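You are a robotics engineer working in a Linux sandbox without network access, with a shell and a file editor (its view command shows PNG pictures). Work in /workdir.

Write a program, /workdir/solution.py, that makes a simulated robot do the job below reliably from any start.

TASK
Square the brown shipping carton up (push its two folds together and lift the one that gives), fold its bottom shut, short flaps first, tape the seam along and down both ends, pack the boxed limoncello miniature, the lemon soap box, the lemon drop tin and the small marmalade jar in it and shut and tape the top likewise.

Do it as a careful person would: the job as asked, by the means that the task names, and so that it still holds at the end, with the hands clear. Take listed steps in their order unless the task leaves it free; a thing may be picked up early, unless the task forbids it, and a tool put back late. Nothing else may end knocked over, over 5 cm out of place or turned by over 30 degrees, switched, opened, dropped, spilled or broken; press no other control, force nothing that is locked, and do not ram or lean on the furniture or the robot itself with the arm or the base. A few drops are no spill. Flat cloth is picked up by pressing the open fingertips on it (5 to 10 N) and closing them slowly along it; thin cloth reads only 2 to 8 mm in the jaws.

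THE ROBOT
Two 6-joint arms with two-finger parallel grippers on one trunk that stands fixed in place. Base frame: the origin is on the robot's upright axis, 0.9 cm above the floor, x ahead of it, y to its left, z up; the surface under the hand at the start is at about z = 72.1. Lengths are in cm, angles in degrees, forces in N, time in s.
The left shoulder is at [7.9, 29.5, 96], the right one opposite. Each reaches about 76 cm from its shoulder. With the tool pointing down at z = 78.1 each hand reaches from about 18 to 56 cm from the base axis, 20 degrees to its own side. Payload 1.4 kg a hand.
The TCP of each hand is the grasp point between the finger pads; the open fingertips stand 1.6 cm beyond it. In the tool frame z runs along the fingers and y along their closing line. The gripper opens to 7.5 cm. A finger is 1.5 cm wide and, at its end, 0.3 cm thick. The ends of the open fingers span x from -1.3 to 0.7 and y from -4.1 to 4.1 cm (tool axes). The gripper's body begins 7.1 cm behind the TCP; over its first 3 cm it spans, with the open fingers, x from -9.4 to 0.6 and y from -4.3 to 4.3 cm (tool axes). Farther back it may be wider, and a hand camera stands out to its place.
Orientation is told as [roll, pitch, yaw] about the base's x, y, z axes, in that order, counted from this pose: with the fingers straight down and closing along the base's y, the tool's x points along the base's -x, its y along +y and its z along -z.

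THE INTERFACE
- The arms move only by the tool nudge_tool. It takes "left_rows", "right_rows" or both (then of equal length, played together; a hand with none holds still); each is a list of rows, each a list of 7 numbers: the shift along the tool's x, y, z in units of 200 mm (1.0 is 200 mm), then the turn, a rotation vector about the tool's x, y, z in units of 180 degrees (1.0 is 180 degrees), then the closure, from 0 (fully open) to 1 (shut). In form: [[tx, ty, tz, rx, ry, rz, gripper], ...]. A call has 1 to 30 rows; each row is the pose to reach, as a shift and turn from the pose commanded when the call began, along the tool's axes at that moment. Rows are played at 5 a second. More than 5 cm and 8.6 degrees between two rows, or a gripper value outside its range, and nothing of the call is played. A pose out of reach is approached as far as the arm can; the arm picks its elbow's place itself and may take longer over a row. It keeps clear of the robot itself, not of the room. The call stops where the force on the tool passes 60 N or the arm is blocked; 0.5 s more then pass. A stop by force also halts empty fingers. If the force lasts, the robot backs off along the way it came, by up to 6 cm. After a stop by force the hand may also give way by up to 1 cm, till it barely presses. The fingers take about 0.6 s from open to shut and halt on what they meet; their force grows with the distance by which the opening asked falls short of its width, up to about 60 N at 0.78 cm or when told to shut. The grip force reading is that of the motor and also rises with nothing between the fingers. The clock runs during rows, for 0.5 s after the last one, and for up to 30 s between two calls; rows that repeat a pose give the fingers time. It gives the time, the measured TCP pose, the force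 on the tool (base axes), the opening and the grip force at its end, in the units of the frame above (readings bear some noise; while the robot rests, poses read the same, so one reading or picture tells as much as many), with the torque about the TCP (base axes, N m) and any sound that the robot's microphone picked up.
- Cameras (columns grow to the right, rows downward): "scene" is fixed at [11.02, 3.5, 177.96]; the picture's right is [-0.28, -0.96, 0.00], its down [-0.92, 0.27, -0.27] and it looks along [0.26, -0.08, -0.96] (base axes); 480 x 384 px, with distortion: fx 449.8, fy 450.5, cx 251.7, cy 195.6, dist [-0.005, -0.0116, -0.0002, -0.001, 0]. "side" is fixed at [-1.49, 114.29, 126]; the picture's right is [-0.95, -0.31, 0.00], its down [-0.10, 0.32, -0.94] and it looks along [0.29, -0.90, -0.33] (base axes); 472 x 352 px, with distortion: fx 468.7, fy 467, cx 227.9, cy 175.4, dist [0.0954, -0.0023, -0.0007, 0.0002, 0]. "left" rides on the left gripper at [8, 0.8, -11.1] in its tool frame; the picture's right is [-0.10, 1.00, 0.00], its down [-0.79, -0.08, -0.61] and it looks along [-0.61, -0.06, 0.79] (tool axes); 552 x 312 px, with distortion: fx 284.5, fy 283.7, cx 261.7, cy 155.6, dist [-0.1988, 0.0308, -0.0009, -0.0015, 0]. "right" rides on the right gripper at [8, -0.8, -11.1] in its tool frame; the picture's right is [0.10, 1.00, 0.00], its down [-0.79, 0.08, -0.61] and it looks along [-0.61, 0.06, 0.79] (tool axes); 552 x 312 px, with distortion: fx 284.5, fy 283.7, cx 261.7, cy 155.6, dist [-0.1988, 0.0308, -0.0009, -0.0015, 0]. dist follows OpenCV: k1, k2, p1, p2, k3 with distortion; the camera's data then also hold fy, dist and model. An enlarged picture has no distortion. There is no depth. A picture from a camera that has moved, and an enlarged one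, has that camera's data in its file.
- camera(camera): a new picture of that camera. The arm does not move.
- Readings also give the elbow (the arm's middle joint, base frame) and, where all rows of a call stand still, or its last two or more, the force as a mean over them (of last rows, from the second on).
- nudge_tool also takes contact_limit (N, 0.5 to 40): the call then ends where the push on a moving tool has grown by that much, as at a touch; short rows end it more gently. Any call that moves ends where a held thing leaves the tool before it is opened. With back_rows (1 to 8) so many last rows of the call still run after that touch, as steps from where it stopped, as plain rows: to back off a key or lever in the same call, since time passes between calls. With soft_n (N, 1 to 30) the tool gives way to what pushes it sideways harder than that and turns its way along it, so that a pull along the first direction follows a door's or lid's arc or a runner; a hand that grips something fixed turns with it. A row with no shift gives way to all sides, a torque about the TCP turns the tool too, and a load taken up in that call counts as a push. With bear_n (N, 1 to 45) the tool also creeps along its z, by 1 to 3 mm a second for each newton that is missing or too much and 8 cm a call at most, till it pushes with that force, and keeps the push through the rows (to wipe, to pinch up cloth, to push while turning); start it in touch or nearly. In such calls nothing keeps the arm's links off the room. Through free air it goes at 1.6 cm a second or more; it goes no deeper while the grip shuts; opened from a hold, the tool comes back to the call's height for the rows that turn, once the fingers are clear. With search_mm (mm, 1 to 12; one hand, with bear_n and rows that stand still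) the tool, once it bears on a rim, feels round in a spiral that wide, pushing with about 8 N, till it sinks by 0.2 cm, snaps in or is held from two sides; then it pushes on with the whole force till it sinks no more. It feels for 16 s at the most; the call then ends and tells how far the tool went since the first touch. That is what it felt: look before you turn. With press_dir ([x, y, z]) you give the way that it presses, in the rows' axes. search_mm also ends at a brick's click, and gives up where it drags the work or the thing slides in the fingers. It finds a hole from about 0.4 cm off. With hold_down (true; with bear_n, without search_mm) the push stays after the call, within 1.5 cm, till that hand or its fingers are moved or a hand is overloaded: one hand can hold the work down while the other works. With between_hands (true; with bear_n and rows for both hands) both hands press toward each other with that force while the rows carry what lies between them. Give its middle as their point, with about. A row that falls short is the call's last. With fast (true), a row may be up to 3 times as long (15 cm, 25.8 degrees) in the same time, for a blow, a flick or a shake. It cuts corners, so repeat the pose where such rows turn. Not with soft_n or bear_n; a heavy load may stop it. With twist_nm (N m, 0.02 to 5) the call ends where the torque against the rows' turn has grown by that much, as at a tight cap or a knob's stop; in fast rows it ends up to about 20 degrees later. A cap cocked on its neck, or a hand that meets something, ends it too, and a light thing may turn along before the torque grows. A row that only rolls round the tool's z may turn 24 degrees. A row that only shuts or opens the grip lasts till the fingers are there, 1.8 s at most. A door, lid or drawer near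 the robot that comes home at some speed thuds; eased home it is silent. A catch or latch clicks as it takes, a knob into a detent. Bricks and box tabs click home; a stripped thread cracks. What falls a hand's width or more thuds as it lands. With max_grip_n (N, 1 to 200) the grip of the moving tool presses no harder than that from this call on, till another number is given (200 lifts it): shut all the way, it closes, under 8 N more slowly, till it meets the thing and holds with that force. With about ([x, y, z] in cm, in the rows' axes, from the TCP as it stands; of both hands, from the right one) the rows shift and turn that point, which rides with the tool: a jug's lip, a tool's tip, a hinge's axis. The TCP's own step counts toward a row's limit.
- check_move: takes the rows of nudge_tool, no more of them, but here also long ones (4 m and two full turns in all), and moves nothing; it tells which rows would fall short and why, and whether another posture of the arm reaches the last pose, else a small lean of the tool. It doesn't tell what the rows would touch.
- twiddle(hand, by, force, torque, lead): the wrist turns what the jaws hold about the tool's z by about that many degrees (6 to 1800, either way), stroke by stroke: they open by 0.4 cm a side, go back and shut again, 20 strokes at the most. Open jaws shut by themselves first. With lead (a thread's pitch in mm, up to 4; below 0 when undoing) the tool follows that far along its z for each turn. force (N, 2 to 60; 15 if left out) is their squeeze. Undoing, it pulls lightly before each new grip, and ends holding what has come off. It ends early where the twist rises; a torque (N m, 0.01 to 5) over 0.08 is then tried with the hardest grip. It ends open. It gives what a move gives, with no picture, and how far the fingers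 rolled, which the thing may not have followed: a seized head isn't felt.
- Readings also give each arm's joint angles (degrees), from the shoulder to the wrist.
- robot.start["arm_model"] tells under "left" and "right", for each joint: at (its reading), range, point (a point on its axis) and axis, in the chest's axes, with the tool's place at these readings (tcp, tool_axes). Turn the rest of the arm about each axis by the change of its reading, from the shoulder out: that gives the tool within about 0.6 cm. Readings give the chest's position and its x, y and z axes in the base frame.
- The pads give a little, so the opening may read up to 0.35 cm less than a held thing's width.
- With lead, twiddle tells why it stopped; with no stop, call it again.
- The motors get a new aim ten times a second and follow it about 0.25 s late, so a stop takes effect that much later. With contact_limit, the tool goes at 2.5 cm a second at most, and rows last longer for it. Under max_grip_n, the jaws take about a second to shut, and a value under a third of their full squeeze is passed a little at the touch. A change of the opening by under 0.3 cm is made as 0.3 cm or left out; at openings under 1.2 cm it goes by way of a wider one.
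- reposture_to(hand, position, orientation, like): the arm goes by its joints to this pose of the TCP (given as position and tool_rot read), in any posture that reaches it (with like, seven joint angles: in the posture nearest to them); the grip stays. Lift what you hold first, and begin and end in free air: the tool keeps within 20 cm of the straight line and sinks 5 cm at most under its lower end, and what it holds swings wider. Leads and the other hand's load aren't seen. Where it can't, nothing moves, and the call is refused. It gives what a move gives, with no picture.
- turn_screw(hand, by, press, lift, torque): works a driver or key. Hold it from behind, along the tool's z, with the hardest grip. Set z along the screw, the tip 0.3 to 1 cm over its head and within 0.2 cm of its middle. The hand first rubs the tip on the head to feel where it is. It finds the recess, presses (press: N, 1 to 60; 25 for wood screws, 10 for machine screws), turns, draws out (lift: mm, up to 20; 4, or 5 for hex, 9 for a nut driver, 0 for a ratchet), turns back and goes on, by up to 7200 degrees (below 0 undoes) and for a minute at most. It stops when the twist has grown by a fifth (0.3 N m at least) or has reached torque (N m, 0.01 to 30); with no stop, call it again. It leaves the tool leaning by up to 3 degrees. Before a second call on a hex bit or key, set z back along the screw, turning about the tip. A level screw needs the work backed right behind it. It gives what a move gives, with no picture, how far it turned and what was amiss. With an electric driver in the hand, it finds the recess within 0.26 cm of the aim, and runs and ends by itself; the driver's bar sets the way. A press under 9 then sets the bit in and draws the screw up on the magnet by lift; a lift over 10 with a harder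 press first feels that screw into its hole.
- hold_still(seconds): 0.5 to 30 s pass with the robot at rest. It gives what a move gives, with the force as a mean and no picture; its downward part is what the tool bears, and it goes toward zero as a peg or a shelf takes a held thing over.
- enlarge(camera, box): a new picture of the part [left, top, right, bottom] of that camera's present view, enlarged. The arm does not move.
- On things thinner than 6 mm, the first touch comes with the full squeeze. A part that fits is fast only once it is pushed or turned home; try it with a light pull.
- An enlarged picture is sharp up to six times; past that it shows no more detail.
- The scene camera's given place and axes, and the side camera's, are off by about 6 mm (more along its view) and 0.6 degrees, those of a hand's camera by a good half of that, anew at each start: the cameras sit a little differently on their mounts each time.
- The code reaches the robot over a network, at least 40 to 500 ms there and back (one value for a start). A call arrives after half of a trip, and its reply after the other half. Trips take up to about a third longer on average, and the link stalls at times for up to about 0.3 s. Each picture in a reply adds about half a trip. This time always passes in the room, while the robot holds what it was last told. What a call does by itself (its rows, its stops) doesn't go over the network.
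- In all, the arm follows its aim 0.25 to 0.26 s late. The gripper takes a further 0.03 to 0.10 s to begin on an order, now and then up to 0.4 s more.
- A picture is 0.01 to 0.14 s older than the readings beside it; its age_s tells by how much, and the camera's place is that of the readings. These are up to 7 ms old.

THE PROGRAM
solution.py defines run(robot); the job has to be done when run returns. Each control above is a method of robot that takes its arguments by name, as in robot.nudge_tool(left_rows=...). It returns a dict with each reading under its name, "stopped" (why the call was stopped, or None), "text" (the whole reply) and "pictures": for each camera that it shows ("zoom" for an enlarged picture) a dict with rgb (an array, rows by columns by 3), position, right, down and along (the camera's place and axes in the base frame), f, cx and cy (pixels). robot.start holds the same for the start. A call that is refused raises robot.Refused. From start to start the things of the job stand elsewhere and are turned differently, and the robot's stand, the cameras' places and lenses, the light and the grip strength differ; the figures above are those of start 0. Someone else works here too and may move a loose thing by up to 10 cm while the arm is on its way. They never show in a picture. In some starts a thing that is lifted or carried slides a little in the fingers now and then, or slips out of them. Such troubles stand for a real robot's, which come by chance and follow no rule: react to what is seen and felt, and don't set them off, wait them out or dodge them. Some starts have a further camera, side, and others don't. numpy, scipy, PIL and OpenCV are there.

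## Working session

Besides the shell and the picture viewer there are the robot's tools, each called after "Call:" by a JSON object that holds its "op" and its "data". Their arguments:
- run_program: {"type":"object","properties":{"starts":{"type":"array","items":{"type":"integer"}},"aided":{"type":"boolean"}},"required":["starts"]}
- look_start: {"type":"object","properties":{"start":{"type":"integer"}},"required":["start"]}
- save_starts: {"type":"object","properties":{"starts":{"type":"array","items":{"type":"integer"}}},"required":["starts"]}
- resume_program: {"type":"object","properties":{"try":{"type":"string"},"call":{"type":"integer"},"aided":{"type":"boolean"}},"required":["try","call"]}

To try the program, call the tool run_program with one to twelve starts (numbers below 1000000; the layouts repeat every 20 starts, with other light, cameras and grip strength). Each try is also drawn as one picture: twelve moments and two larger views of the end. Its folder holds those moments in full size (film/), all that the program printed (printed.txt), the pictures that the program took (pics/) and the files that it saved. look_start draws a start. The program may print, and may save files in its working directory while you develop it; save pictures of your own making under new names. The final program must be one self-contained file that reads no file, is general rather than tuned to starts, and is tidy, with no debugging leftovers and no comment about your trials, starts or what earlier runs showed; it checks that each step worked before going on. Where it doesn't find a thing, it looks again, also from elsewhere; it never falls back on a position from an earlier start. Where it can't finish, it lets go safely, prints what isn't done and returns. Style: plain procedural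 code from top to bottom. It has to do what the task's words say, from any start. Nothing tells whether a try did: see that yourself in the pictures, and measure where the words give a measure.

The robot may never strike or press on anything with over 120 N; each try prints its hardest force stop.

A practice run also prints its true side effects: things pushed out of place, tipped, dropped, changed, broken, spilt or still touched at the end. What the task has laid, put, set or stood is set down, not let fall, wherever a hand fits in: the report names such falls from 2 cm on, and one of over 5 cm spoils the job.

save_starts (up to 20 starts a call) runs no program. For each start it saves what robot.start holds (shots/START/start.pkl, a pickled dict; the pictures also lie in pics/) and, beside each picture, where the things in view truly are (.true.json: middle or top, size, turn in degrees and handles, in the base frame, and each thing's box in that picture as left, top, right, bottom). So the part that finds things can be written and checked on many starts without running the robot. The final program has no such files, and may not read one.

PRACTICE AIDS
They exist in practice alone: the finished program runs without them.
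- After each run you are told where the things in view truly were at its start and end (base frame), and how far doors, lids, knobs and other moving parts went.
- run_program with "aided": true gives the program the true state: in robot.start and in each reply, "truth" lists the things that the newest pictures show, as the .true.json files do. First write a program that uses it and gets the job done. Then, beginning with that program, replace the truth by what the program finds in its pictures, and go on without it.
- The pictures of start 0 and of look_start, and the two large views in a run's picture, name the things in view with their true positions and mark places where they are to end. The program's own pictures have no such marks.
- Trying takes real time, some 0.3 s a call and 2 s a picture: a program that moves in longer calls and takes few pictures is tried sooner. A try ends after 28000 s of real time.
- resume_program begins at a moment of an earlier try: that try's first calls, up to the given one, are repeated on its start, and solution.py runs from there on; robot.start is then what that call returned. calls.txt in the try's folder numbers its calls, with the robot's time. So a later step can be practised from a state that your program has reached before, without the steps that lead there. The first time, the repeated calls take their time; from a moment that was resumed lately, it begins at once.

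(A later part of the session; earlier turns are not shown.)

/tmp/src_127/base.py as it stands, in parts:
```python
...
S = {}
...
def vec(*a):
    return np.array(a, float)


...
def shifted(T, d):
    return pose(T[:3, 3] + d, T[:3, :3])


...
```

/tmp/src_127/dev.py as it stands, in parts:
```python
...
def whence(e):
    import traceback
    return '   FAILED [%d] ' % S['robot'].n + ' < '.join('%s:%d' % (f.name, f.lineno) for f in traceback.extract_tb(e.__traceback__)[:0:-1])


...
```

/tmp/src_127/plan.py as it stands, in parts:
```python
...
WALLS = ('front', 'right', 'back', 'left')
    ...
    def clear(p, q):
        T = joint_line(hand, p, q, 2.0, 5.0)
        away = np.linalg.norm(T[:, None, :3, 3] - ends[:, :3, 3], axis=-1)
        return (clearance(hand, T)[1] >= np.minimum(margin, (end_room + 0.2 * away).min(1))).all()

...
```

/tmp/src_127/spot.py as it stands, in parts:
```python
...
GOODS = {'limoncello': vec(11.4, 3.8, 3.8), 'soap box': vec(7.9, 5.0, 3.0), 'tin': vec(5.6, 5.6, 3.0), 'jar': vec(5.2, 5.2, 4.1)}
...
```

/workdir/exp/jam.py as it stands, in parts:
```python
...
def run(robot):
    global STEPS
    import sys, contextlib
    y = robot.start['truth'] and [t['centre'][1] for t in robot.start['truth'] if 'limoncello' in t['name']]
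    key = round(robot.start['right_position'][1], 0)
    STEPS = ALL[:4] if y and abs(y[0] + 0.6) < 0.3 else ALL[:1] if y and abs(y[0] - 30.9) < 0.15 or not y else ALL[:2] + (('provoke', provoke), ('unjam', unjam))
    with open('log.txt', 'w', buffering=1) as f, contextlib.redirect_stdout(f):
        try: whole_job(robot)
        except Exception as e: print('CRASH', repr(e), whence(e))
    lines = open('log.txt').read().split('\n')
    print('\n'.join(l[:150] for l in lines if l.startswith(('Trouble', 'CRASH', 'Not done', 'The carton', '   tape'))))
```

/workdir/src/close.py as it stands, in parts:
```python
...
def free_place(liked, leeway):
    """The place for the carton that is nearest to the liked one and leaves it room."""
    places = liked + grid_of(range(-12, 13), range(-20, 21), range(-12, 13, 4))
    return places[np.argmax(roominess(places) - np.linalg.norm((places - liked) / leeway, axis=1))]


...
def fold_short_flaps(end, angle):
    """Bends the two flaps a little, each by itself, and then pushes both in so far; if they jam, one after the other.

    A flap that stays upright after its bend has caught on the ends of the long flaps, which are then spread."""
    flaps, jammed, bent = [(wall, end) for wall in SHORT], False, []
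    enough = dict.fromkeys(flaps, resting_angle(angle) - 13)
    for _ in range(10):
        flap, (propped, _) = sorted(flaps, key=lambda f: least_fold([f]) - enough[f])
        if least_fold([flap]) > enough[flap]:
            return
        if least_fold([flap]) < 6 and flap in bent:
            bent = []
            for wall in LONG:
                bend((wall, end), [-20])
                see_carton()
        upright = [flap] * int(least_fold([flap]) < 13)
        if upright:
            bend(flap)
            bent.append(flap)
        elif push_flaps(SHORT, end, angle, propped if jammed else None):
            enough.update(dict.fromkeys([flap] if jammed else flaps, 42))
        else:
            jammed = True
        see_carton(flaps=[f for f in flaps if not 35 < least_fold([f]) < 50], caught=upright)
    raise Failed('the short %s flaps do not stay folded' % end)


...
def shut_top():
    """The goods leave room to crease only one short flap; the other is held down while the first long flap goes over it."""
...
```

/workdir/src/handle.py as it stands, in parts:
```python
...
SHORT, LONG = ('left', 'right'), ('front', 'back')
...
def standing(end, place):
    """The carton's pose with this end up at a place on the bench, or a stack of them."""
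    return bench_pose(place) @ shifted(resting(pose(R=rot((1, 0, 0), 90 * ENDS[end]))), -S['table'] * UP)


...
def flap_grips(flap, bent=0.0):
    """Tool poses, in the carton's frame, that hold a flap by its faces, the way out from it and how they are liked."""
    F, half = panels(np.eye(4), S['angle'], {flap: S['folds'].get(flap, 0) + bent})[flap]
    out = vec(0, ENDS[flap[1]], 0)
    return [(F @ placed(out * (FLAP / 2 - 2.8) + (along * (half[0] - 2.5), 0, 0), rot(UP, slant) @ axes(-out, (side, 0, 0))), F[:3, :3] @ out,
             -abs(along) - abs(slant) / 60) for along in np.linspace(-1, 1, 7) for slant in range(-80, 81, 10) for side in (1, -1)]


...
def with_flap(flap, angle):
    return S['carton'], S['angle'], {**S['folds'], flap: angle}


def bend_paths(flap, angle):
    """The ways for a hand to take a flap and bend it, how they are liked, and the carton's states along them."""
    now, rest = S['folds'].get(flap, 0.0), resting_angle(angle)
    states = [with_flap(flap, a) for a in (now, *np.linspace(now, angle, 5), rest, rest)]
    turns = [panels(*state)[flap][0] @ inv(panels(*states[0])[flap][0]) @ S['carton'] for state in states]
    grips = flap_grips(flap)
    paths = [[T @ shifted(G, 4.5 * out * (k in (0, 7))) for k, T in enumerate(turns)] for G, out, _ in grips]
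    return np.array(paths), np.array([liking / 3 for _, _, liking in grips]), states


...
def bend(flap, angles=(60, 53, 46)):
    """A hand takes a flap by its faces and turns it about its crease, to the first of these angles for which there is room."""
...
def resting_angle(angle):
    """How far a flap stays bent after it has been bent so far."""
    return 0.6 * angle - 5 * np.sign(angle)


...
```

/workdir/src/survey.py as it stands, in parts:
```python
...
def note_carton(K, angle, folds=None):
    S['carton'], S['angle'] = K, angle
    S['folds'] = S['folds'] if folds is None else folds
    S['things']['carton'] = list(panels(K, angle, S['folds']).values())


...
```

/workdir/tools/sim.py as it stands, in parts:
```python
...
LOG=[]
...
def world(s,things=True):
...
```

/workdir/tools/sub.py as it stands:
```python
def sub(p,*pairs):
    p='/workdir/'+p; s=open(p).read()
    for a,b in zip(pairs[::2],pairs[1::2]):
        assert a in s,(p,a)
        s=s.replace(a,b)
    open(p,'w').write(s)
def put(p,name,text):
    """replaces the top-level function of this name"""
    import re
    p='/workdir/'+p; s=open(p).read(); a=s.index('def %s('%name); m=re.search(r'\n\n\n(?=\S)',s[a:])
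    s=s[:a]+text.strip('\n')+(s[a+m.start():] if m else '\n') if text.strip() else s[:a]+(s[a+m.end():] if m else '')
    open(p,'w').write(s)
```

```bash
cd /workdir && python3 - <<'E'
s=open('exp/jam.py').read()
a=s.index("    y = robot.start"); b=s.index("    with open('log.txt', 'w'")
s=s[:a]+"""    has = lambda *ps: any(math.dist(t['centre'][:2], p) < 0.2 for t in robot.start['truth'] if 'centre' in t for p in ps)
    STEPS = ALL[:4] if has((42.7, -0.6), (25.0, -27.7)) else ALL[:1] if has((42.2, 30.9), (44.1, -1.3)) else ALL[:2] + (('provoke', provoke), ('unjam', unjam))
"""+s[b:]
open('exp/jam.py','w').write(s)
E
python3 tools/build.py final && timeout 300 python3 tools/dry.py 12 2>&1 | tail -3 | cut -c1-300; python3 tools/build.py exp/jam.py
```

```text
(42 -28 -54) 4.5/20 (42 -28 -54) 4.5/20 (42 -28 -54) 4.5/20 (32 -24 -57) 1.3/13 (32 -24 -57) 1.3/13 12 47s 616 plan_carry.r(2.1,4) swing_gun.r(7.1,3) lay_carton.r(-1.0,5) bend.r(0.2,25) bend_over.r(0.3,6) swing_gun.r(7.1,3) 
```

Call:
{"op": "run_program", "data": {"starts": [212,232,219,205,207], "aided": true}}

```text
start 212: the program ran to its end; ended at 1257 s after 523 calls; force stops 0; side effects: none; picture: runs/129_start212/film.png
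truly, at the start (base frame, cm): brown shipping carton middle [25.0, -27.7, 72.8], turned -126.0 degrees; boxed limoncello miniature middle [42.7, -0.6, 75.3], turned -60.0 degrees; brown shipping carton inside top [21.4, -25.1, 80.5], turned -126.0 degrees; lemon soap box middle [35.2, -4.4, 74.9], turned -60.0 degrees; lemon drop tin middle [49.9, 7.9, 74.9], turned -63.0 degrees; small marmalade jar middle [53.9, 0.1, 75.5], turned -63.0 degrees; terracotta tile middle [41.7, 44.4, 73.1], turned -103.0 degrees; folded blue t-shirt middle [60.4, 39.1, 77.8], turned -103.0 degrees; folded blue t-shirt middle [60.4, 38.6, 75.7], turned -102.0 degrees; brown shipping carton left wall middle [27.1, -24.8, 73.5], turned to 2.0 degrees (shut 90.0, open 0.0); brown shipping carton left top flap middle [34.0, -29.8, 73.5], turned to 0.0 degrees (shut 90.0, open 0.0); folded blue t-shirt middle [60.4, 39.2, 73.7], turned -105.0 degrees; brown shipping carton front top flap middle [32.2, -32.8, 72.8], turned to 0.0 degrees (shut 90.0, open 0.0); brown shipping carton left bottom flap middle [20.2, -19.9, 73.5], turned to 0.0 degrees (shut 90.0, open 0.0); brown shipping carton front bottom flap middle [17.8, -22.5, 72.8], turned to 0.0 degrees (shut 90.0, open 0.0); brown shipping carton back wall middle [16.3, -39.9, 73.8], turned to 178.0 degrees (shut 90.0, open 0.0)
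truly, at the end (base frame, cm): brown shipping carton middle [39.0, -32.7, 85.3], turned -50.0 degrees; boxed limoncello miniature middle [42.7, -0.6, 75.3], turned -60.0 degrees; brown shipping carton inside top [44.9, -27.8, 89.8], turned -50.0 degrees; lemon soap box middle [35.2, -4.4, 74.9], turned -60.0 degrees; lemon drop tin middle [49.9, 7.9, 74.9], turned -63.0 degrees; small marmalade jar middle [53.9, 0.1, 75.5], turned -63.0 degrees; brown shipping carton front bottom flap middle [41.9, -30.2, 90.4], turned to 90.3 degrees (shut 90.0, open 0.0); brown shipping carton left bottom flap middle [40.2, -22.3, 90.0], turned to 90.5 degrees (shut 90.0, open 0.0); brown shipping carton right bottom flap middle [49.8, -33.4, 90.0], turned to 90.1 degrees (shut 90.0, open 0.0); brown shipping carton back bottom flap middle [48.0, -25.5, 90.4], turned to 90.3 degrees (shut 90.0, open 0.0); brown shipping carton left wall middle [37.8, -19.3, 85.3], turned to 88.8 degrees (shut 90.0, open 0.0); brown shipping carton right wall middle [52.2, -36.4, 85.3], turned to 88.8 degrees (shut 90.0, open 0.0); brown shipping carton back wall middle [51.0, -23.0, 85.3], turned to 91.2 degrees (shut 90.0, open 0.0); brown shipping carton front top flap middle [39.1, -32.6, 76.4], turned to 1.2 degrees (shut 90.0, open 0.0)
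truly, parts that move: brown shipping carton left wall turns from 90 (shut) to 0 (open) degrees: 2 at the start, 2 to 135 on the way, 88.8 at the end; brown shipping carton left top flap turns from 90 (shut) to 0 (open) degrees: 0 at the start, 0 to 0 on the way, 0 at the end; brown shipping carton front top flap turns from 90 (shut) to 0 (open) degrees: 0 at the start, -0.4 to 2.8 on the way, 1.2 at the end; brown shipping carton left bottom flap turns from 90 (shut) to 0 (open) degrees: 0 at the start, -1 to 156.7 on the way, 90.5 at the end; brown shipping carton front bottom flap turns from 90 (shut) to 0 (open) degrees: 0 at the start, -2.3 to 90.3 on the way, 90.3 at the end; brown shipping carton back wall turns from 90 (shut) to 0 (open) degrees: 178 at the start, 45 to 178 on the way, 91.2 at the end; brown shipping carton back top flap turns from 90 (shut) to 0 (open) degrees: 0 at the start, 0 to 4.3 on the way, 1.4 at the end; brown shipping carton back bottom flap turns from 90 (shut) to 0 (open) degrees: 0 at the start, -4.1 to 90.3 on the way, 90.3 at the end
[ WARN:0@1547.780] global loadsave.cpp:1063 imwrite_ Unsupported depth image for selected encoder is fallbacked to CV_8U.
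   tape 3 9 3 True 26 4.8
The carton is packed, and taped at both ends.

start 232: the program ran to its end; ended at 926 s after 407 calls; force stops 0; side effects: none; picture: runs/129_start232/film.png
truly, at the start (base frame, cm): boxed limoncello miniature middle [42.7, -0.6, 75.3], turned -60.0 degrees; brown shipping carton inside top [21.4, -25.1, 80.5], turned -126.0 degrees; lemon soap box middle [35.2, -4.4, 74.9], turned -60.0 degrees; lemon drop tin middle [49.9, 7.9, 74.9], turned -63.0 degrees; small marmalade jar middle [53.9, 0.1, 75.5], turned -63.0 degrees; terracotta tile middle [41.7, 44.4, 73.1], turned -103.0 degrees; folded blue t-shirt middle [60.4, 39.1, 77.8], turned -103.0 degrees; folded blue t-shirt middle [60.4, 38.6, 75.7], turned -102.0 degrees; brown shipping carton left top flap middle [34.0, -29.8, 73.5], turned to 0.0 degrees (shut 90.0, open 0.0); brown shipping carton front top flap middle [32.2, -32.8, 72.8], turned to 0.0 degrees (shut 90.0, open 0.0); brown shipping carton left wall middle [27.1, -24.8, 73.5], turned to 2.0 degrees (shut 90.0, open 0.0); folded blue t-shirt middle [60.4, 39.2, 73.7], turned -105.0 degrees; brown shipping carton back top flap middle [23.5, -45.0, 73.8], turned to 0.0 degrees (shut 90.0, open 0.0); brown shipping carton back wall middle [16.3, -39.9, 73.8], turned to 178.0 degrees (shut 90.0, open 0.0); brown shipping carton right top flap middle [21.2, -47.7, 73.1], turned to -0.0 degrees (shut 90.0, open 0.0); brown shipping carton left bottom flap middle [20.2, -19.9, 73.5], turned to 0.0 degrees (shut 90.0, open 0.0)
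truly, at the end (base frame, cm): brown shipping carton middle [34.4, -33.9, 85.3], turned -53.0 degrees; boxed limoncello miniature middle [42.7, -0.6, 75.3], turned -60.0 degrees; brown shipping carton inside top [40.5, -29.3, 89.8], turned -53.0 degrees; lemon soap box middle [35.2, -4.4, 74.9], turned -60.0 degrees; lemon drop tin middle [49.9, 7.9, 74.9], turned -63.0 degrees; small marmalade jar middle [53.9, 0.1, 75.5], turned -63.0 degrees; brown shipping carton front bottom flap middle [37.5, -31.6, 90.4], turned to 90.3 degrees (shut 90.0, open 0.0); brown shipping carton right bottom flap middle [45.3, -35.3, 90.0], turned to 90.0 degrees (shut 90.0, open 0.0); brown shipping carton left bottom flap middle [36.1, -23.7, 90.0], turned to 90.0 degrees (shut 90.0, open 0.0); brown shipping carton back bottom flap middle [44.0, -27.4, 90.4], turned to 90.3 degrees (shut 90.0, open 0.0); brown shipping carton right wall middle [47.5, -38.4, 85.3], turned to 87.4 degrees (shut 90.0, open 0.0); brown shipping carton left wall middle [33.9, -20.6, 85.3], turned to 87.4 degrees (shut 90.0, open 0.0); brown shipping carton back wall middle [47.0, -25.1, 85.3], turned to 92.6 degrees (shut 90.0, open 0.0); brown shipping carton front top flap middle [34.5, -33.9, 76.4], turned to 0.7 degrees (shut 90.0, open 0.0)
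truly, parts that move: brown shipping carton left top flap turns from 90 (shut) to 0 (open) degrees: 0 at the start, 0 to 0 on the way, 0 at the end; brown shipping carton front top flap turns from 90 (shut) to 0 (open) degrees: 0 at the start, 0 to 7.5 on the way, 0.7 at the end; brown shipping carton left wall turns from 90 (shut) to 0 (open) degrees: 2 at the start, 2 to 135 on the way, 87.4 at the end; brown shipping carton back top flap turns from 90 (shut) to 0 (open) degrees: 0 at the start, -0.6 to 1.4 on the way, 0.1 at the end; brown shipping carton back wall turns from 90 (shut) to 0 (open) degrees: 178 at the start, 45 to 178 on the way, 92.6 at the end; brown shipping carton right top flap turns from 90 (shut) to 0 (open) degrees: -0 at the start, -0.1 to -0 on the way, -0.1 at the end; brown shipping carton left bottom flap turns from 90 (shut) to 0 (open) degrees: 0 at the start, -0.8 to 159.4 on the way, 90 at the end; brown shipping carton front bottom flap turns from 90 (shut) to 0 (open) degrees: 0 at the start, -2.5 to 90.3 on the way, 90.3 at the end
[ WARN:0@1148.143] global loadsave.cpp:1063 imwrite_ Unsupported depth image for selected encoder is fallbacked to CV_8U.
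   tape 3 9 3 True 26 4.8
The carton is packed, and taped at both ends.

start 219: the program ran to its end; ended at 1067 s after 540 calls; force stops 0; side effects: none; picture: runs/129_start219/film.png
truly, at the start (base frame, cm): brown shipping carton middle [39.6, -8.4, 72.7], turned -61.0 degrees; boxed limoncello miniature middle [43.8, 19.7, 75.1], turned 126.0 degrees; brown shipping carton inside top [35.7, -10.5, 80.4], turned -61.0 degrees; lemon soap box middle [51.0, 24.4, 74.7], turned 126.0 degrees; lemon drop tin middle [37.7, 9.7, 74.9], turned 123.0 degrees; small marmalade jar middle [32.2, 18.1, 75.4], turned 123.0 degrees; brown shipping carton left bottom flap middle [30.4, -9.4, 73.3], turned to 0.0 degrees (shut 90.0, open 0.0); brown shipping carton front bottom flap middle [31.8, -12.7, 72.7], turned to 0.0 degrees (shut 90.0, open 0.0); brown shipping carton left wall middle [37.9, -5.3, 73.3], turned to 2.0 degrees (shut 90.0, open 0.0); order board middle [42.1, 18.6, 72.9], turned 123.0 degrees; brown shipping carton back bottom flap middle [39.0, -25.8, 73.6], turned to 0.0 degrees (shut 90.0, open 0.0); brown shipping carton left top flap middle [45.3, -1.2, 73.3], turned to 0.0 degrees (shut 90.0, open 0.0); brown shipping carton back wall middle [46.8, -21.5, 73.6], turned to 178.0 degrees (shut 90.0, open 0.0); brown shipping carton front top flap middle [47.3, -4.1, 72.7], turned to 0.0 degrees (shut 90.0, open 0.0); brown shipping carton back top flap middle [54.6, -17.2, 73.6], turned to 0.0 degrees (shut 90.0, open 0.0); brown shipping carton right top flap middle [55.9, -20.4, 72.9], turned to -0.0 degrees (shut 90.0, open 0.0)
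truly, at the end (base frame, cm): brown shipping carton middle [34.3, -24.2, 85.2], turned -63.0 degrees; boxed limoncello miniature middle [43.8, 19.7, 75.1], turned 126.0 degrees; brown shipping carton inside top [41.1, -20.7, 89.6], turned -63.0 degrees; lemon soap box middle [51.0, 24.4, 74.7], turned 126.0 degrees; lemon drop tin middle [37.7, 9.7, 74.9], turned 123.0 degrees; small marmalade jar middle [32.2, 18.1, 75.4], turned 123.0 degrees; brown shipping carton front bottom flap middle [34.2, -24.3, 94.0], turned to -1.4 degrees (shut 90.0, open 0.0); brown shipping carton right bottom flap middle [44.8, -27.5, 89.5], turned to 94.7 degrees (shut 90.0, open 0.0); brown shipping carton left bottom flap middle [37.6, -14.1, 91.6], turned to 62.9 degrees (shut 90.0, open 0.0); brown shipping carton back bottom flap middle [48.3, -17.7, 94.0], turned to -1.3 degrees (shut 90.0, open 0.0); brown shipping carton right wall middle [46.4, -30.9, 85.2], turned to 87.4 degrees (shut 90.0, open 0.0)
truly, parts that move: brown shipping carton left bottom flap turns from 90 (shut) to 0 (open) degrees: 0 at the start, -54.3 to 120.4 on the way, 62.9 at the end; brown shipping carton front bottom flap turns from 90 (shut) to 0 (open) degrees: 0 at the start, -7.4 to 9.9 on the way, -1.4 at the end; brown shipping carton left wall turns from 90 (shut) to 0 (open) degrees: 2 at the start, 2 to 135 on the way, 87.4 at the end; brown shipping carton back bottom flap turns from 90 (shut) to 0 (open) degrees: 0 at the start, -4.9 to 14.3 on the way, -1.3 at the end; brown shipping carton left top flap turns from 90 (shut) to 0 (open) degrees: 0 at the start, 0 to 0.1 on the way, 0.1 at the end; brown shipping carton back wall turns from 90 (shut) to 0 (open) degrees: 178 at the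 start, 45 to 178 on the way, 92.6 at the end; brown shipping carton front top flap turns from 90 (shut) to 0 (open) degrees: 0 at the start, -3 to 4 on the way, 0.2 at the end; brown shipping carton back top flap turns from 90 (shut) to 0 (open) degrees: 0 at the start, 0 to 4.4 on the way, 0.4 at the end
Trouble: the right hand cannot reach where it should go
Trouble: the right hand cannot reach where it should go
Trouble: the right hand cannot reach where it should go
Trouble: the right hand cannot reach where it should go
Trouble: the right hand cannot reach where it should go
Not done: unjam

start 205: the program ran to its end; ended at 1136 s after 555 calls; force stops 0; side effects: none; picture: runs/129_start205/film.png
truly, at the start (base frame, cm): brown shipping carton middle [37.1, -18.7, 72.6], turned -70.0 degrees; boxed limoncello miniature middle [50.4, 20.4, 75.1], turned -143.0 degrees; brown shipping carton inside top [32.9, -20.2, 80.2], turned -70.0 degrees; lemon soap box middle [45.8, 27.2, 74.7], turned -143.0 degrees; lemon drop tin middle [59.7, 14.4, 74.6], turned -146.0 degrees; small marmalade jar middle [52.6, 9.6, 75.2], turned -146.0 degrees; brown shipping carton left bottom flap middle [27.9, -18.3, 73.2], turned to 0.0 degrees (shut 90.0, open 0.0); brown shipping carton left wall middle [35.9, -15.4, 73.2], turned to 2.0 degrees (shut 90.0, open 0.0); brown shipping carton front bottom flap middle [28.8, -21.7, 72.6], turned to 0.0 degrees (shut 90.0, open 0.0); brown shipping carton left top flap middle [43.9, -12.5, 73.2], turned to 0.0 degrees (shut 90.0, open 0.0); brown shipping carton front top flap middle [45.5, -15.6, 72.6], turned to 0.0 degrees (shut 90.0, open 0.0); brown shipping carton back bottom flap middle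 [33.9, -35.8, 73.5], turned to 0.0 degrees (shut 90.0, open 0.0); brown shipping carton back wall middle [42.3, -32.8, 73.5], turned to 178.0 degrees (shut 90.0, open 0.0); terracotta tile middle [44.6, 61.1, 72.8], turned -98.0 degrees; brown shipping carton back top flap middle [50.6, -29.7, 73.5], turned to 0.0 degrees (shut 90.0, open 0.0); brown shipping carton right top flap middle [51.5, -33.1, 72.8], turned to -0.0 degrees (shut 90.0, open 0.0)
truly, at the end (base frame, cm): brown shipping carton middle [32.1, -29.5, 85.0], turned -68.0 degrees; boxed limoncello miniature middle [50.4, 20.4, 75.1], turned -143.0 degrees; brown shipping carton inside top [39.3, -26.7, 89.5], turned -68.0 degrees; lemon soap box middle [45.8, 27.2, 74.7], turned -143.0 degrees; lemon drop tin middle [59.7, 14.4, 74.6], turned -146.0 degrees; small marmalade jar middle [52.6, 9.6, 75.2], turned -146.0 degrees; brown shipping carton front bottom flap middle [32.0, -29.6, 93.9], turned to -1.5 degrees (shut 90.0, open 0.0); brown shipping carton right bottom flap middle [42.3, -33.8, 89.5], turned to 93.7 degrees (shut 90.0, open 0.0); brown shipping carton left bottom flap middle [36.3, -19.6, 91.7], turned to 58.1 degrees (shut 90.0, open 0.0); brown shipping carton back bottom flap middle [46.7, -24.4, 93.9], turned to -1.4 degrees (shut 90.0, open 0.0); brown shipping carton right wall middle [43.6, -37.3, 85.0], turned to 87.4 degrees (shut 90.0, open 0.0); brown shipping carton left wall middle [35.2, -16.6, 85.0], turned to 87.4 degrees (shut 90.0, open 0.0); brown shipping carton back wall middle [46.6, -24.4, 85.0], turned to 92.6 degrees (shut 90.0, open 0.0); brown shipping carton front top flap middle [32.2, -29.5, 76.2], turned to 0.9 degrees (shut 90.0, open 0.0)
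truly, parts that move: brown shipping carton left bottom flap turns from 90 (shut) to 0 (open) degrees: 0 at the start, -64 to 106.7 on the way, 58.1 at the end; brown shipping carton left wall turns from 90 (shut) to 0 (open) degrees: 2 at the start, 2 to 135 on the way, 87.4 at the end; brown shipping carton front bottom flap turns from 90 (shut) to 0 (open) degrees: 0 at the start, -12 to 10.8 on the way, -1.5 at the end; brown shipping carton left top flap turns from 90 (shut) to 0 (open) degrees: 0 at the start, 0 to 0.4 on the way, 0.2 at the end; brown shipping carton front top flap turns from 90 (shut) to 0 (open) degrees: 0 at the start, -0.4 to 3.1 on the way, 0.9 at the end; brown shipping carton back bottom flap turns from 90 (shut) to 0 (open) degrees: 0 at the start, -10.1 to 14.2 on the way, -1.4 at the end; brown shipping carton back wall turns from 90 (shut) to 0 (open) degrees: 178 at the start, 45 to 178 on the way, 92.6 at the end; brown shipping carton back top flap turns from 90 (shut) to 0 (open) degrees: 0 at the start, 0 to 4.5 on the way, 0.2 at the end
Trouble: the right hand cannot reach where it should go
Trouble: the right hand cannot reach where it should go
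Trouble: the right hand cannot reach where it should go
Trouble: the right hand cannot reach where it should go
Trouble: the right hand cannot reach where it should go
Not done: unjam

start 207: the program ran to its end; ended at 261 s after 112 calls; force stops 0; side effects: none; picture: runs/129_start207/film.png
truly, at the start (base frame, cm): brown shipping carton middle [44.1, -1.3, 73.7], turned -75.0 degrees; boxed limoncello miniature middle [42.2, 30.9, 76.2], turned 155.0 degrees; brown shipping carton inside top [39.8, -2.5, 81.4], turned -75.0 degrees; lemon soap box middle [46.1, 38.3, 75.8], turned 155.0 degrees; lemon drop tin middle [41.4, 19.6, 75.7], turned 152.0 degrees; small marmalade jar middle [33.2, 23.9, 76.3], turned 152.0 degrees; brown shipping carton left bottom flap middle [35.0, -0.1, 74.4], turned to 0.0 degrees (shut 90.0, open 0.0); brown shipping carton front bottom flap middle [35.5, -3.6, 73.7], turned to 0.0 degrees (shut 90.0, open 0.0); brown shipping carton left wall middle [43.2, 2.0, 74.4], turned to 2.0 degrees (shut 90.0, open 0.0); brown shipping carton back bottom flap middle [39.4, -18.1, 74.6], turned to 0.0 degrees (shut 90.0, open 0.0); order board middle [41.2, 29.1, 73.9], turned 152.0 degrees; brown shipping carton back wall middle [48.0, -15.8, 74.6], turned to 178.0 degrees (shut 90.0, open 0.0); brown shipping carton left top flap middle [51.4, 4.2, 74.4], turned to 0.0 degrees (shut 90.0, open 0.0); brown shipping carton front top flap middle [52.7, 1.0, 73.7], turned to 0.0 degrees (shut 90.0, open 0.0); brown shipping carton back top flap middle [56.6, -13.5, 74.6], turned to 0.0 degrees (shut 90.0, open 0.0)
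truly, at the end (base frame, cm): boxed limoncello miniature middle [42.2, 30.9, 76.2], turned 155.0 degrees; brown shipping carton inside top [42.3, -12.8, 81.4], turned -112.0 degrees; lemon soap box middle [46.1, 38.3, 75.8], turned 155.0 degrees; lemon drop tin middle [41.4, 19.6, 75.7], turned 152.0 degrees; small marmalade jar middle [33.2, 23.9, 76.3], turned 152.0 degrees
truly, parts that move: brown shipping carton left bottom flap turns from 90 (shut) to 0 (open) degrees: 0 at the start, 0 to 0.4 on the way, 0.4 at the end; brown shipping carton front bottom flap turns from 90 (shut) to 0 (open) degrees: 0 at the start, 0 to 0 on the way, -0 at the end; brown shipping carton left wall turns from 90 (shut) to 0 (open) degrees: 2 at the start, 2 to 2 on the way, 2 at the end; brown shipping carton back bottom flap turns from 90 (shut) to 0 (open) degrees: 0 at the start, 0 to 0 on the way, 0 at the end; brown shipping carton back wall turns from 90 (shut) to 0 (open) degrees: 178 at the start, 178 to 178 on the way, 178 at the end; brown shipping carton left top flap turns from 90 (shut) to 0 (open) degrees: 0 at the start, 0 to 0 on the way, 0 at the end; brown shipping carton front top flap turns from 90 (shut) to 0 (open) degrees: 0 at the start, 0 to 0 on the way, 0 at the end; brown shipping carton back top flap turns from 90 (shut) to 0 (open) degrees: 0 at the start, 0 to 0.5 on the way, 0.5 at the end
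The carton is packed, and taped at both ends.
```

```bash
cd /workdir; for s in 219 205; do echo == $s; sed -n '/CHECKPOINT 2/,$p' runs/129_start$s/log.txt | head -26 | cut -c1-150; done
```

```text
== 219
CHECKPOINT 2 call 189 clock 500.9
[205] carry r 0.8 2-8 to (48 -12 -118): (46 -12 -119) a88  sh0.71 | a88 
[224] carry r 1.3 0-9 to (42 -18 -83): (41 -18 -83) a87  sh0.82 | a87 
[248] pair (5 -0 7 1 7 6) 13/13: (41 -18 -83) a87 (-26 -27) sh0.87 | a86 lb=-26 rb=-28
[258] bend 16: (41 -18 -83) a87 (4) sh0.85 | a87 fb=1
[268] bend 16: (41 -18 -82) a85 (2) sh0.84 | a85 bb=1
CHECKPOINT 3 call 269 clock 641.6
[279] bend 60: (41 -18 -82) a86 (-25 29) sh0.61 | a86 lb=-26 rb=28
[291] bend 53: (41 -18 -83) a86 (23 32) sh0.55 WIDE6 | a86 lb=23 rb=28
[321] pair (9 0 9 0 9 0) 9/16: (41 -18 -82) a86  sh0.61 | a86 lb=35
[345] right (2 1 7 1) 14/14: (41 -17 -80) a91 (65) sh0.55 WIDE6 | a90 lb=63
[379] left (6 1 6 1) 14/14: (41 -17 -74) a89 (64 59) sh0.61 | a88 lb=63 rb=59
[387] crease r 2.1/2.1: (40 -18 -69) a88  sh0.68 | a88 rb=83
   unreachable ('(37.6 -20.3 93.3)', '(2 67 39 130 75 78)', '-43')
Trouble: the right hand cannot reach where it should go
   FAILED [401] within_reach:272 < play:350 < move:391 < bend_along:1730 < bend_over:1765 < unjam:2809
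[412] take_stock: (40 -18 -69) a88 (-1 -1) sh0.80 | a88 bb=-1 fb=-1 lb=63 rb=83
[420] crease r 2.1/2.1: (40 -18 -68) a87  sh0.78 | a87 lb=63
   unreachable ('(37.5 -20.4 93.3)', '(3 68 39 130 76 78)', '-43')
Trouble: the right hand cannot reach where it should go
   FAILED [431] within_reach:272 < play:350 < move:391 < bend_along:1730 < bend_over:1765 < unjam:2809
[443] take_stock: (40 -18 -68) a87 (-2 -1) sh0.77 | a88 bb=-1 fb=-2 lb=63
[451] crease r 1.9/2.1: (40 -19 -64) a87  sh0.64 | a87 lb=63 rb=134
   unreachable ('(37.0 -21.4 93.0)', '(-4 64 56 125 65 71)', '-38')
Trouble: the right hand cannot reach where it should go
   FAILED [464] within_reach:272 < play:350 < move:391 < bend_along:1730 < bend_over:1765 < unjam:2809
== 205
CHECKPOINT 2 call 204 clock 568.1
[221] carry r 1.3 2-9 to (47 -13 -127): (48 -13 -126) a87  sh0.76 | a87 
[240] carry r 1.3 0-9 to (42 -18 -83): (41 -18 -82) a86  sh0.70 | a87 
[266] pair (3 0 5 -0 7 6) 13/13: (41 -19 -82) a80 (-33 -22) sh0.74 WIDE20 | a80 lb=-32 rb=-24
[276] bend 16: (41 -19 -82) a80 (1) sh0.74 | a80 fb=1
[286] bend 16: (42 -19 -82) a79 (2) sh0.75 | a79 bb=1
CHECKPOINT 3 call 287 clock 710.3
[297] bend 46: (41 -19 -83) a80 (9 -22) sh0.65 | a81 lb=10 rb=-24
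[309] bend 60: (42 -19 -89) a85 (10 29) sh0.66 WIDE2 | a86 lb=10 rb=27
[319] bend 60: (42 -19 -89) a86 (25 29) sh0.66 | a86 lb=26 rb=27
[350] pair (9 0 9 -1 9 1) 10/16: (42 -19 -89) a86  sh0.59 | a87 lb=38 rb=40
[372] right (3 -0 3 0) 14/14: (42 -19 -89) a87 (59) sh0.64 | a87 lb=58 rb=40
[398] left (4 0 4 0) 14/14: (42 -20 -87) a88 (60 61) sh0.61 | a89 lb=58 rb=58
[406] crease r 2.0/2.1: (41 -20 -82) a88  sh0.65 | a88 rb=86
   unreachable ('(38.4 -21.9 93.3)', '(-3 62 49 124 69 83)', '-38')
Trouble: the right hand cannot reach where it should go
   FAILED [417] within_reach:272 < play:350 < move:391 < bend_along:1730 < bend_over:1765 < unjam:2809
[428] take_stock: (41 -21 -82) a89 (0 -1) sh0.61 | a91 bb=-1 fb=1 lb=58 rb=86
[438] crease r 2.1/2.1: (41 -21 -79) a86  sh0.55 WIDE6 | a87 lb=58 rb=127
   unreachable ('(38.1 -22.5 93.3)', '(-3 63 48 125 71 81)', '-39')
Trouble: the right hand cannot reach where it should go
   FAILED [452] within_reach:272 < play:350 < move:391 < bend_along:1730 < bend_over:1765 < unjam:2809
[463] take_stock: (41 -22 -79) a87 (2 -1) sh0.65 | a88 bb=-1 fb=1 lb=58
[473] crease r 1.9/2.1: (40 -23 -75) a85  sh0.52 WIDE8 | a86 fb=-2 lb=58 rb=139
   unreachable ('(37.5 -24.1 93.3)', '(-4 64 47 126 75 78)', '-40')
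Trouble: the right hand cannot reach where it should go
```

```bash
cd /workdir && python3 - <<'E'
exec(open('tools/sub.py').read())
sub('src/close.py',"""                bend((wall, end), [-20])
                see_carton()
""","""                bend((wall, end), [-23])
                see_carton(flaps=[(wall, end)])
""")
E
cat > /tmp/t9.py <<'E'
import os,sys
os.environ['PARTS']='base plan see spot find survey square handle tape close pack main dev'
exec(open('/workdir/tools/lib.py').read()); exec(open('/workdir/tools/sim.py').read())
def see_carton(*a,caught=(),**k):
    if S['folds'].get(('front','top'),0)>=0: note_carton(S['carton'],S['angle'],{**S['folds'],**dict.fromkeys(caught,-7)})
def crease(flap,a): note_carton(*with_flap(flap,88)); return True
say=print; print=nothing
for s in map(int,sys.argv[1:]):
    world(s); S['verbose']=0
    for n in GOODS: S['things'].pop(n); S['poses'].pop(n)
    note_carton(standing('top',free_place(vec(42,-18,-83),(4,6,8))),88,{**{(w,'bottom'):90 for w in WALLS},('left','top'):-28,('right','top'):-28}); LOG.clear()
    try: shut_top(); r='ok'
    except Failed as e: r='FAIL %s %s'%(e,whence(e))
    say(s,r,' '.join('%s.%s(%.1f,%.0f)'%(a[:6],h[0],f,m) for a,h,f,m in LOG if a.startswith('bend')),flush=True)
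E
(timeout 200 python3 /tmp/t9.py 19 12 0 1 2 3 4 5 6 7 > /tmp/o9 2>&1 &); timeout 200 python3 /tmp/t9.py 8 9 10 11 13 14 15 16 17 18; sleep 3; cat /tmp/o9
```

```text
8 FAIL the right hand cannot reach where it should go    FAILED [98] travel:117 < travel:16 < bend_along:281 < bend_over:319 < shut_top:88 bend.r(0.7,7) bend.r(0.4,13) bend.l(0.3,18) bend.l(1.5,31) bend.r(0.1,28) bend.r(0.7,24) bend_o.l(1.5,42) bend_o.r(0.7,-27)
9 FAIL the right hand cannot reach where it should go    FAILED [98] travel:117 < travel:16 < bend_along:281 < bend_over:319 < shut_top:88 bend.r(0.7,8) bend.r(0.4,15) bend.l(0.3,19) bend.r(1.5,9) bend.r(0.1,30) bend.r(0.7,25) bend_o.l(1.5,41) bend_o.r(0.0,-27)
10 FAIL the right hand cannot reach where it should go    FAILED [98] travel:117 < travel:16 < bend_along:281 < bend_over:319 < shut_top:88 bend.r(0.7,7) bend.r(0.4,14) bend.l(0.3,13) bend.l(1.5,29) bend.r(0.1,29) bend.r(0.7,24) bend_o.l(1.5,42) bend_o.r(0.0,-27)
11 FAIL the right hand cannot reach where it should go    FAILED [98] travel:117 < travel:16 < bend_along:281 < bend_over:319 < shut_top:88 bend.r(0.7,7) bend.r(0.4,13) bend.l(0.3,18) bend.l(1.5,31) bend.r(0.1,28) bend.r(0.7,23) bend_o.l(1.5,41) bend_o.r(-1.4,-30)
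13 FAIL the right hand cannot reach where it should go    FAILED [100] travel:117 < travel:16 < bend_along:281 < bend_over:319 < shut_top:88 bend.r(1.2,11) bend.r(0.2,14) bend.l(-0.0,13) bend.l(1.4,22) bend.r(0.1,25) bend.r(0.7,8) bend_o.l(1.5,33) bend_o.r(0.0,-36)
14 FAIL the right hand cannot reach where it should go    FAILED [98] travel:117 < travel:16 < bend_along:281 < bend_over:319 < shut_top:88 bend.r(0.7,6) bend.r(0.4,12) bend.l(0.3,17) bend.l(1.5,30) bend.r(0.1,27) bend.r(0.7,23) bend_o.l(1.5,41) bend_o.r(0.0,-28)
15 FAIL the right hand cannot reach where it should go    FAILED [98] travel:117 < travel:16 < bend_along:281 < bend_over:319 < shut_top:88 bend.r(0.7,9) bend.r(0.4,15) bend.l(0.3,19) bend.r(1.5,9) bend.r(0.1,30) bend.r(0.7,25) bend_o.l(1.5,41) bend_o.r(0.0,-27)
16 FAIL the right hand cannot reach where it should go    FAILED [98] travel:117 < travel:16 < bend_along:281 < bend_over:319 < shut_top:88 bend.r(0.7,9) bend.r(0.5,12) bend.l(0.3,15) bend.l(1.5,26) bend.r(0.1,29) bend.r(0.7,22) bend_o.l(1.5,41) bend_o.r(0.7,-28)
17 FAIL the right hand cannot reach where it should go    FAILED [98] travel:117 < travel:16 < bend_along:281 < bend_over:319 < shut_top:88 bend.r(0.7,8) bend.r(0.4,15) bend.l(0.3,19) bend.r(1.5,9) bend.r(0.1,30) bend.r(0.7,25) bend_o.l(1.5,41) bend_o.r(0.0,-27)
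18 FAIL the right hand cannot reach where it should go    FAILED [97] travel:117 < travel:16 < bend_along:281 < bend_over:319 < shut_top:88 bend.r(0.7,7) bend.r(0.4,14) bend.l(0.3,18) bend.l(1.5,32) bend.r(0.1,29) bend.r(0.7,24) bend_o.l(1.5,42) bend_o.r(0.7,-27)
19 FAIL the right hand cannot reach where it should go    FAILED [98] travel:117 < travel:16 < bend_along:281 < bend_over:319 < shut_top:88 bend.r(0.7,4) bend.r(0.3,14) bend.l(0.3,15) bend.l(1.5,32) bend.r(0.1,28) bend.r(0.7,24) bend_o.l(1.5,42) bend_o.r(1.7,-27)
12 FAIL the right hand cannot reach where it should go    FAILED [99] travel:117 < travel:16 < bend_along:281 < bend_over:319 < shut_top:88 bend.r(1.2,9) bend.r(0.2,14) bend.l(-0.5,28) bend.l(1.4,27) bend.r(0.1,26) bend.r(0.7,18) bend_o.l(1.5,28) bend_o.r(-1.4,-32)
0 FAIL the right hand cannot reach where it should go    FAILED [98] travel:117 < travel:16 < bend_along:281 < bend_over:319 < shut_top:88 bend.r(0.7,8) bend.r(0.4,15) bend.l(0.3,19) bend.r(1.5,9) bend.r(0.1,30) bend.r(0.7,25) bend_o.l(1.5,41) bend_o.r(0.0,-27)
1 FAIL the right hand cannot reach where it should go    FAILED [92] travel:117 < travel:16 < bend_along:281 < bend_over:319 < shut_top:88 bend.r(1.2,12) bend.r(0.2,5) bend.l(1.1,15) bend.l(1.4,23) bend.r(0.1,24) bend.r(0.7,14) bend_o.l(2.1,32) bend_o.r(1.5,-32)
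2 FAIL the right hand cannot reach where it should go    FAILED [100] travel:117 < travel:16 < bend_along:281 < bend_over:319 < shut_top:88 bend.r(1.2,8) bend.r(0.8,3) bend.l(0.3,4) bend.l(1.4,28) bend.r(0.1,27) bend.r(0.7,20) bend_o.l(1.5,35) bend_o.r(0.7,-32)
3 FAIL the right hand cannot reach where it should go    FAILED [98] travel:117 < travel:16 < bend_along:281 < bend_over:319 < shut_top:88 bend.r(0.7,9) bend.r(0.5,12) bend.l(0.3,15) bend.l(1.5,26) bend.r(0.1,29) bend.r(0.7,22) bend_o.l(1.5,41) bend_o.r(0.7,-28)
4 FAIL the right hand cannot reach where it should go    FAILED [98] travel:117 < travel:16 < bend_along:281 < bend_over:319 < shut_top:88 bend.r(0.7,6) bend.r(0.4,12) bend.l(0.3,17) bend.l(1.5,30) bend.r(0.1,27) bend.r(0.7,23) bend_o.l(1.5,41) bend_o.r(0.0,-28)
5 FAIL the right hand cannot reach where it should go    FAILED [98] travel:117 < travel:16 < bend_along:281 < bend_over:319 < shut_top:88 bend.r(0.7,5) bend.r(0.2,25) bend.l(0.3,21) bend.l(1.5,36) bend.r(0.1,28) bend.r(0.7,24) bend_o.l(0.9,22) bend_o.r(-3.5,4)
6 FAIL the right hand cannot reach where it should go    FAILED [98] travel:117 < travel:16 < bend_along:281 < bend_over:319 < shut_top:88 bend.r(0.7,7) bend.r(0.4,13) bend.l(0.3,18) bend.l(1.5,31) bend.r(0.1,28) bend.r(0.7,23) bend_o.l(1.5,42) bend_o.r(0.7,-27)
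7 FAIL the right hand cannot reach where it should go    FAILED [98] travel:117 < travel:16 < bend_along:281 < bend_over:319 < shut_top:88 bend.r(0.7,4) bend.r(0.4,11) bend.l(0.3,11) bend.l(1.5,25) bend.r(0.1,26) bend.r(0.7,21) bend_o.l(1.5,42) bend_o.r(0.0,-28)
```

```bash
cd /workdir && sed -n '/^def bend_over/,/^def resting_angle/p;/^def best_hand/,/^def with_flap/p' src/handle.py; sed -n '/^def merits/,$p' src/plan.py | grep -v '#dev'
```

```text
def best_hand(paths, bonus=0.0, enough=2.0, hands=HANDS, **settings):
    """The hand that can best follow one of these paths, that path's number and its merit; the other hand is parked."""
    picks = {hand: choose(hand, np.array(paths), bonus, enough, partner=False, **settings) for hand in hands}
    hand = max(hands, key=lambda h: picks[h][1])
    park(other(hand))
    return hand, *picks[hand]


def with_flap(flap, angle):
def bend_over(flap, angle, short):
    """The hand on a short flap's side pushes it level and holds it there, while the other hand bends a long flap over it."""
    now, places, holder, bender = S['folds'][short], (-2, 0, 2), short[0], other(short[0])
    note_carton(*with_flap(short, 95))
    paths, bonus, states = bend_paths(flap, angle)
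    turns = slanted(range(0, 360, 15), (16, 24, 32, 40, 48), range(0, 360, 20))
    pins = np.concatenate([placed([flap_point(short, 95, along, 4.8)] * len(states), turns) for along in places])
    pair = choose_pair({holder: pins, bender: paths}, {holder: -2 * pins[:, 0, 2, 2], bender: bonus}, opening=FLAP_GAP, touching=True,
                       **surroundings(states, [short]))
    along = at(inv(panels(S['carton'], S['angle'])[short][0]) @ pair[holder][0], TIP)[0]
    way = placed([flap_point(short, a, along, 4.8) for a in np.linspace(now - 20, 100, 8)], pair[holder][0, :3, :3])
    note_carton(*with_flap(short, now))
    travel(holder, way[0], 0.1)
    follow(**{holder: way[1:]})
    note_carton(*states[0])
    bend_along(bender, pair[bender])
    note_carton(*states[-1])
    park(bender)
    move(speed=5, **{holder: [way[-3], way[-3] @ pose((0, 0, -8))]})
    note_carton(*with_flap(short, 84))
    park(holder)


def resting_angle(angle):
def merits(hand, paths, bonus=0.0, enough=2.5, **settings):
    """How well each of these paths (paths x poses x 4 x 4) keeps clear of things and of the joints' ends."""
    room = solve_arm(hand, paths)[1].min(1)
    able = room > 3
    free = np.full(len(paths), -99.0)
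    if able.any():
        free[able] = clearance(hand, paths[able], **settings)[1].min(1)
    least = np.minimum(free, room / 6)
    return np.minimum(least, enough) + 3 * np.minimum(least - 0.5, 0) + 0.05 * np.minimum(free, 6) + 0.01 * np.minimum(room, 30) + bonus


def choose(hand, paths, bonus=0.0, enough=2.5, **settings):
    """Which of these paths is the best, and its merit."""
    merit = merits(hand, paths, bonus, enough, **settings)
    k = np.argmax(merit)
    return k, merit[k]


def pairs_apart(lefts, rights, opening):
    """The least distance between the two arms, for each of the left paths with each of the right; the fingers may come nearer."""
    (ours, radii), (theirs, _) = balls_as_read('left', lefts, opening), balls_as_read('right', rights, opening)
    radii, theirs = np.float32(radii - 0.8 * (np.arange(len(radii)) < PALM)), np.float32(theirs)
    return np.array([(ball_distances(balls, theirs) - (radii + radii[:, None])).reshape(len(rights), -1).min(1) for balls in np.float32(ours)])


def choose_pair(paths, bonus, enough=1.5, **settings):
    """The best two paths to be played together, one of each hand's."""
    best = {}
    for hand in HANDS:
        merit = merits(hand, paths[hand], bonus[hand], enough, partner=False, **settings)
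        order = np.argsort(-merit)[:max(1, np.sum(merit > merit.max() - 4))]
        order = order[np.unique(np.geomspace(1, len(order), 70).astype(int) - 1)]
        best[hand] = paths[hand][order], merit[order]
    free = pairs_apart(best['left'][0], best['right'][0], settings['opening'])
    total = best['left'][1][:, None] + best['right'][1] + np.minimum(free, 5) + 3 * np.minimum(free - 3.5, 0)
    pair = {hand: best[hand][0][k] for hand, k in zip(HANDS, np.unravel_index(total.argmax(), total.shape))}
    return pair
```

```bash
cd /workdir && grep -n "FLAP_GAP =\|FLAP_GAP, .*=" src/*.py | head -2; python3 - <<'E'
exec(open('tools/sub.py').read())
sub('src/handle.py',"""    now, rest = S['folds'].get(flap, 0.0), resting_angle(angle)
    states = [with_flap(flap, a)""","""    fold, rest = S['folds'].get(flap, 0.0), resting_angle(angle)
    now = max(fold, 0) if flap[0] in LONG else fold
    states = [with_flap(flap, a)""","    grips = flap_grips(flap)\n    paths = [[T @ shifted(G, 4.5","    grips = flap_grips(flap, now - fold)\n    paths = [[T @ shifted(G, 4.5")
E
sed "s/'top'),0)>=0/'bottom'),0)>=0/; s/^    for n in GOODS.*//; s/^    note_carton(standing('top'.*/    note_carton(standing('bottom',vec(45,-15,-46)),88,{}); note_carton(standing('bottom',taping_place('bottom')),88,{}); LOG.clear()/; s/shut_top()/shut_bottom()/" /tmp/t9.py > /tmp/t10.py
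(timeout 200 python3 /tmp/t10.py 19 12 0 5 13 2 > /tmp/o9 2>&1 &); timeout 200 python3 /tmp/t9.py 19 12 0 5 13 2 8; sleep 3; cat /tmp/o9
```

```text
src/handle.py:4:FLAP_GAP, DROOP = 3.5, 7
src/handle.py:311:    pair = choose_pair({holder: pins, bender: paths}, {holder: -2 * pins[:, 0, 2, 2], bender: bonus}, opening=FLAP_GAP, touching=True,
19 ok bend.r(0.7,4) bend.r(0.3,14) bend.l(0.3,15) bend.l(1.5,32) bend.r(0.1,28) bend.r(0.7,24) bend_o.l(1.5,43) bend_o.r(-1.9,5)
12 FAIL the right hand cannot reach where it should go    FAILED [99] travel:117 < travel:16 < bend_along:282 < bend_over:320 < shut_top:88 bend.r(1.2,9) bend.r(0.2,14) bend.l(-0.5,28) bend.l(1.4,27) bend.r(0.1,26) bend.r(0.7,18) bend_o.l(1.5,28) bend_o.r(-0.4,-35)
0 ok bend.r(0.7,8) bend.r(0.4,15) bend.l(0.3,19) bend.r(1.5,9) bend.r(0.1,30) bend.r(0.7,25) bend_o.l(0.9,37) bend_o.r(-0.3,4)
5 ok bend.r(0.7,5) bend.r(0.2,25) bend.l(0.3,21) bend.l(1.5,36) bend.r(0.1,28) bend.r(0.7,24) bend_o.l(0.9,37) bend_o.r(-0.3,4)
13 ok bend.r(1.2,11) bend.r(0.2,14) bend.l(-0.0,13) bend.l(1.4,22) bend.r(0.1,25) bend.r(0.7,8) bend_o.l(0.9,29) bend_o.r(1.1,3)
2 FAIL the right hand cannot reach where it should go    FAILED [100] within_reach:272 < play:350 < travel:123 < travel:16 < bend_along:282 < bend_over:320 < shut_top:88 bend.r(1.2,8) bend.r(0.8,3) bend.l(0.3,4) bend.l(1.4,28) bend.r(0.1,27) bend.r(0.7,20) bend_o.l(1.5,35) bend_o.r(0.7,-10)
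8 ok bend.r(0.7,7) bend.r(0.4,13) bend.l(0.3,18) bend.l(1.5,31) bend.r(0.1,28) bend.r(0.7,24) bend_o.l(1.8,56) bend_o.r(-1.4,4)
19 ok bend.r(1.2,10) bend.r(1.5,12) bend.l(1.5,23) bend.r(1.3,11) bend.r(0.6,10)
12 ok bend.r(0.6,25) bend.r(1.5,17) bend.l(1.4,17) bend.r(0.7,15) bend.r(0.6,13)
0 ok bend.r(1.2,11) bend.r(1.5,13) bend.l(1.5,24) bend.r(1.3,11) bend.r(0.6,11)
5 ok bend.r(1.2,11) bend.r(1.5,12) bend.l(1.5,23) bend.r(1.3,11) bend.r(0.6,11)
13 ok bend.r(0.9,14) bend.r(1.5,15) bend.l(1.4,26) bend.r(0.9,14) bend.r(0.6,7)
2 ok bend.r(1.2,18) bend.r(1.5,14) bend.l(1.4,39) bend.r(1.2,17) bend.r(0.6,7)
```

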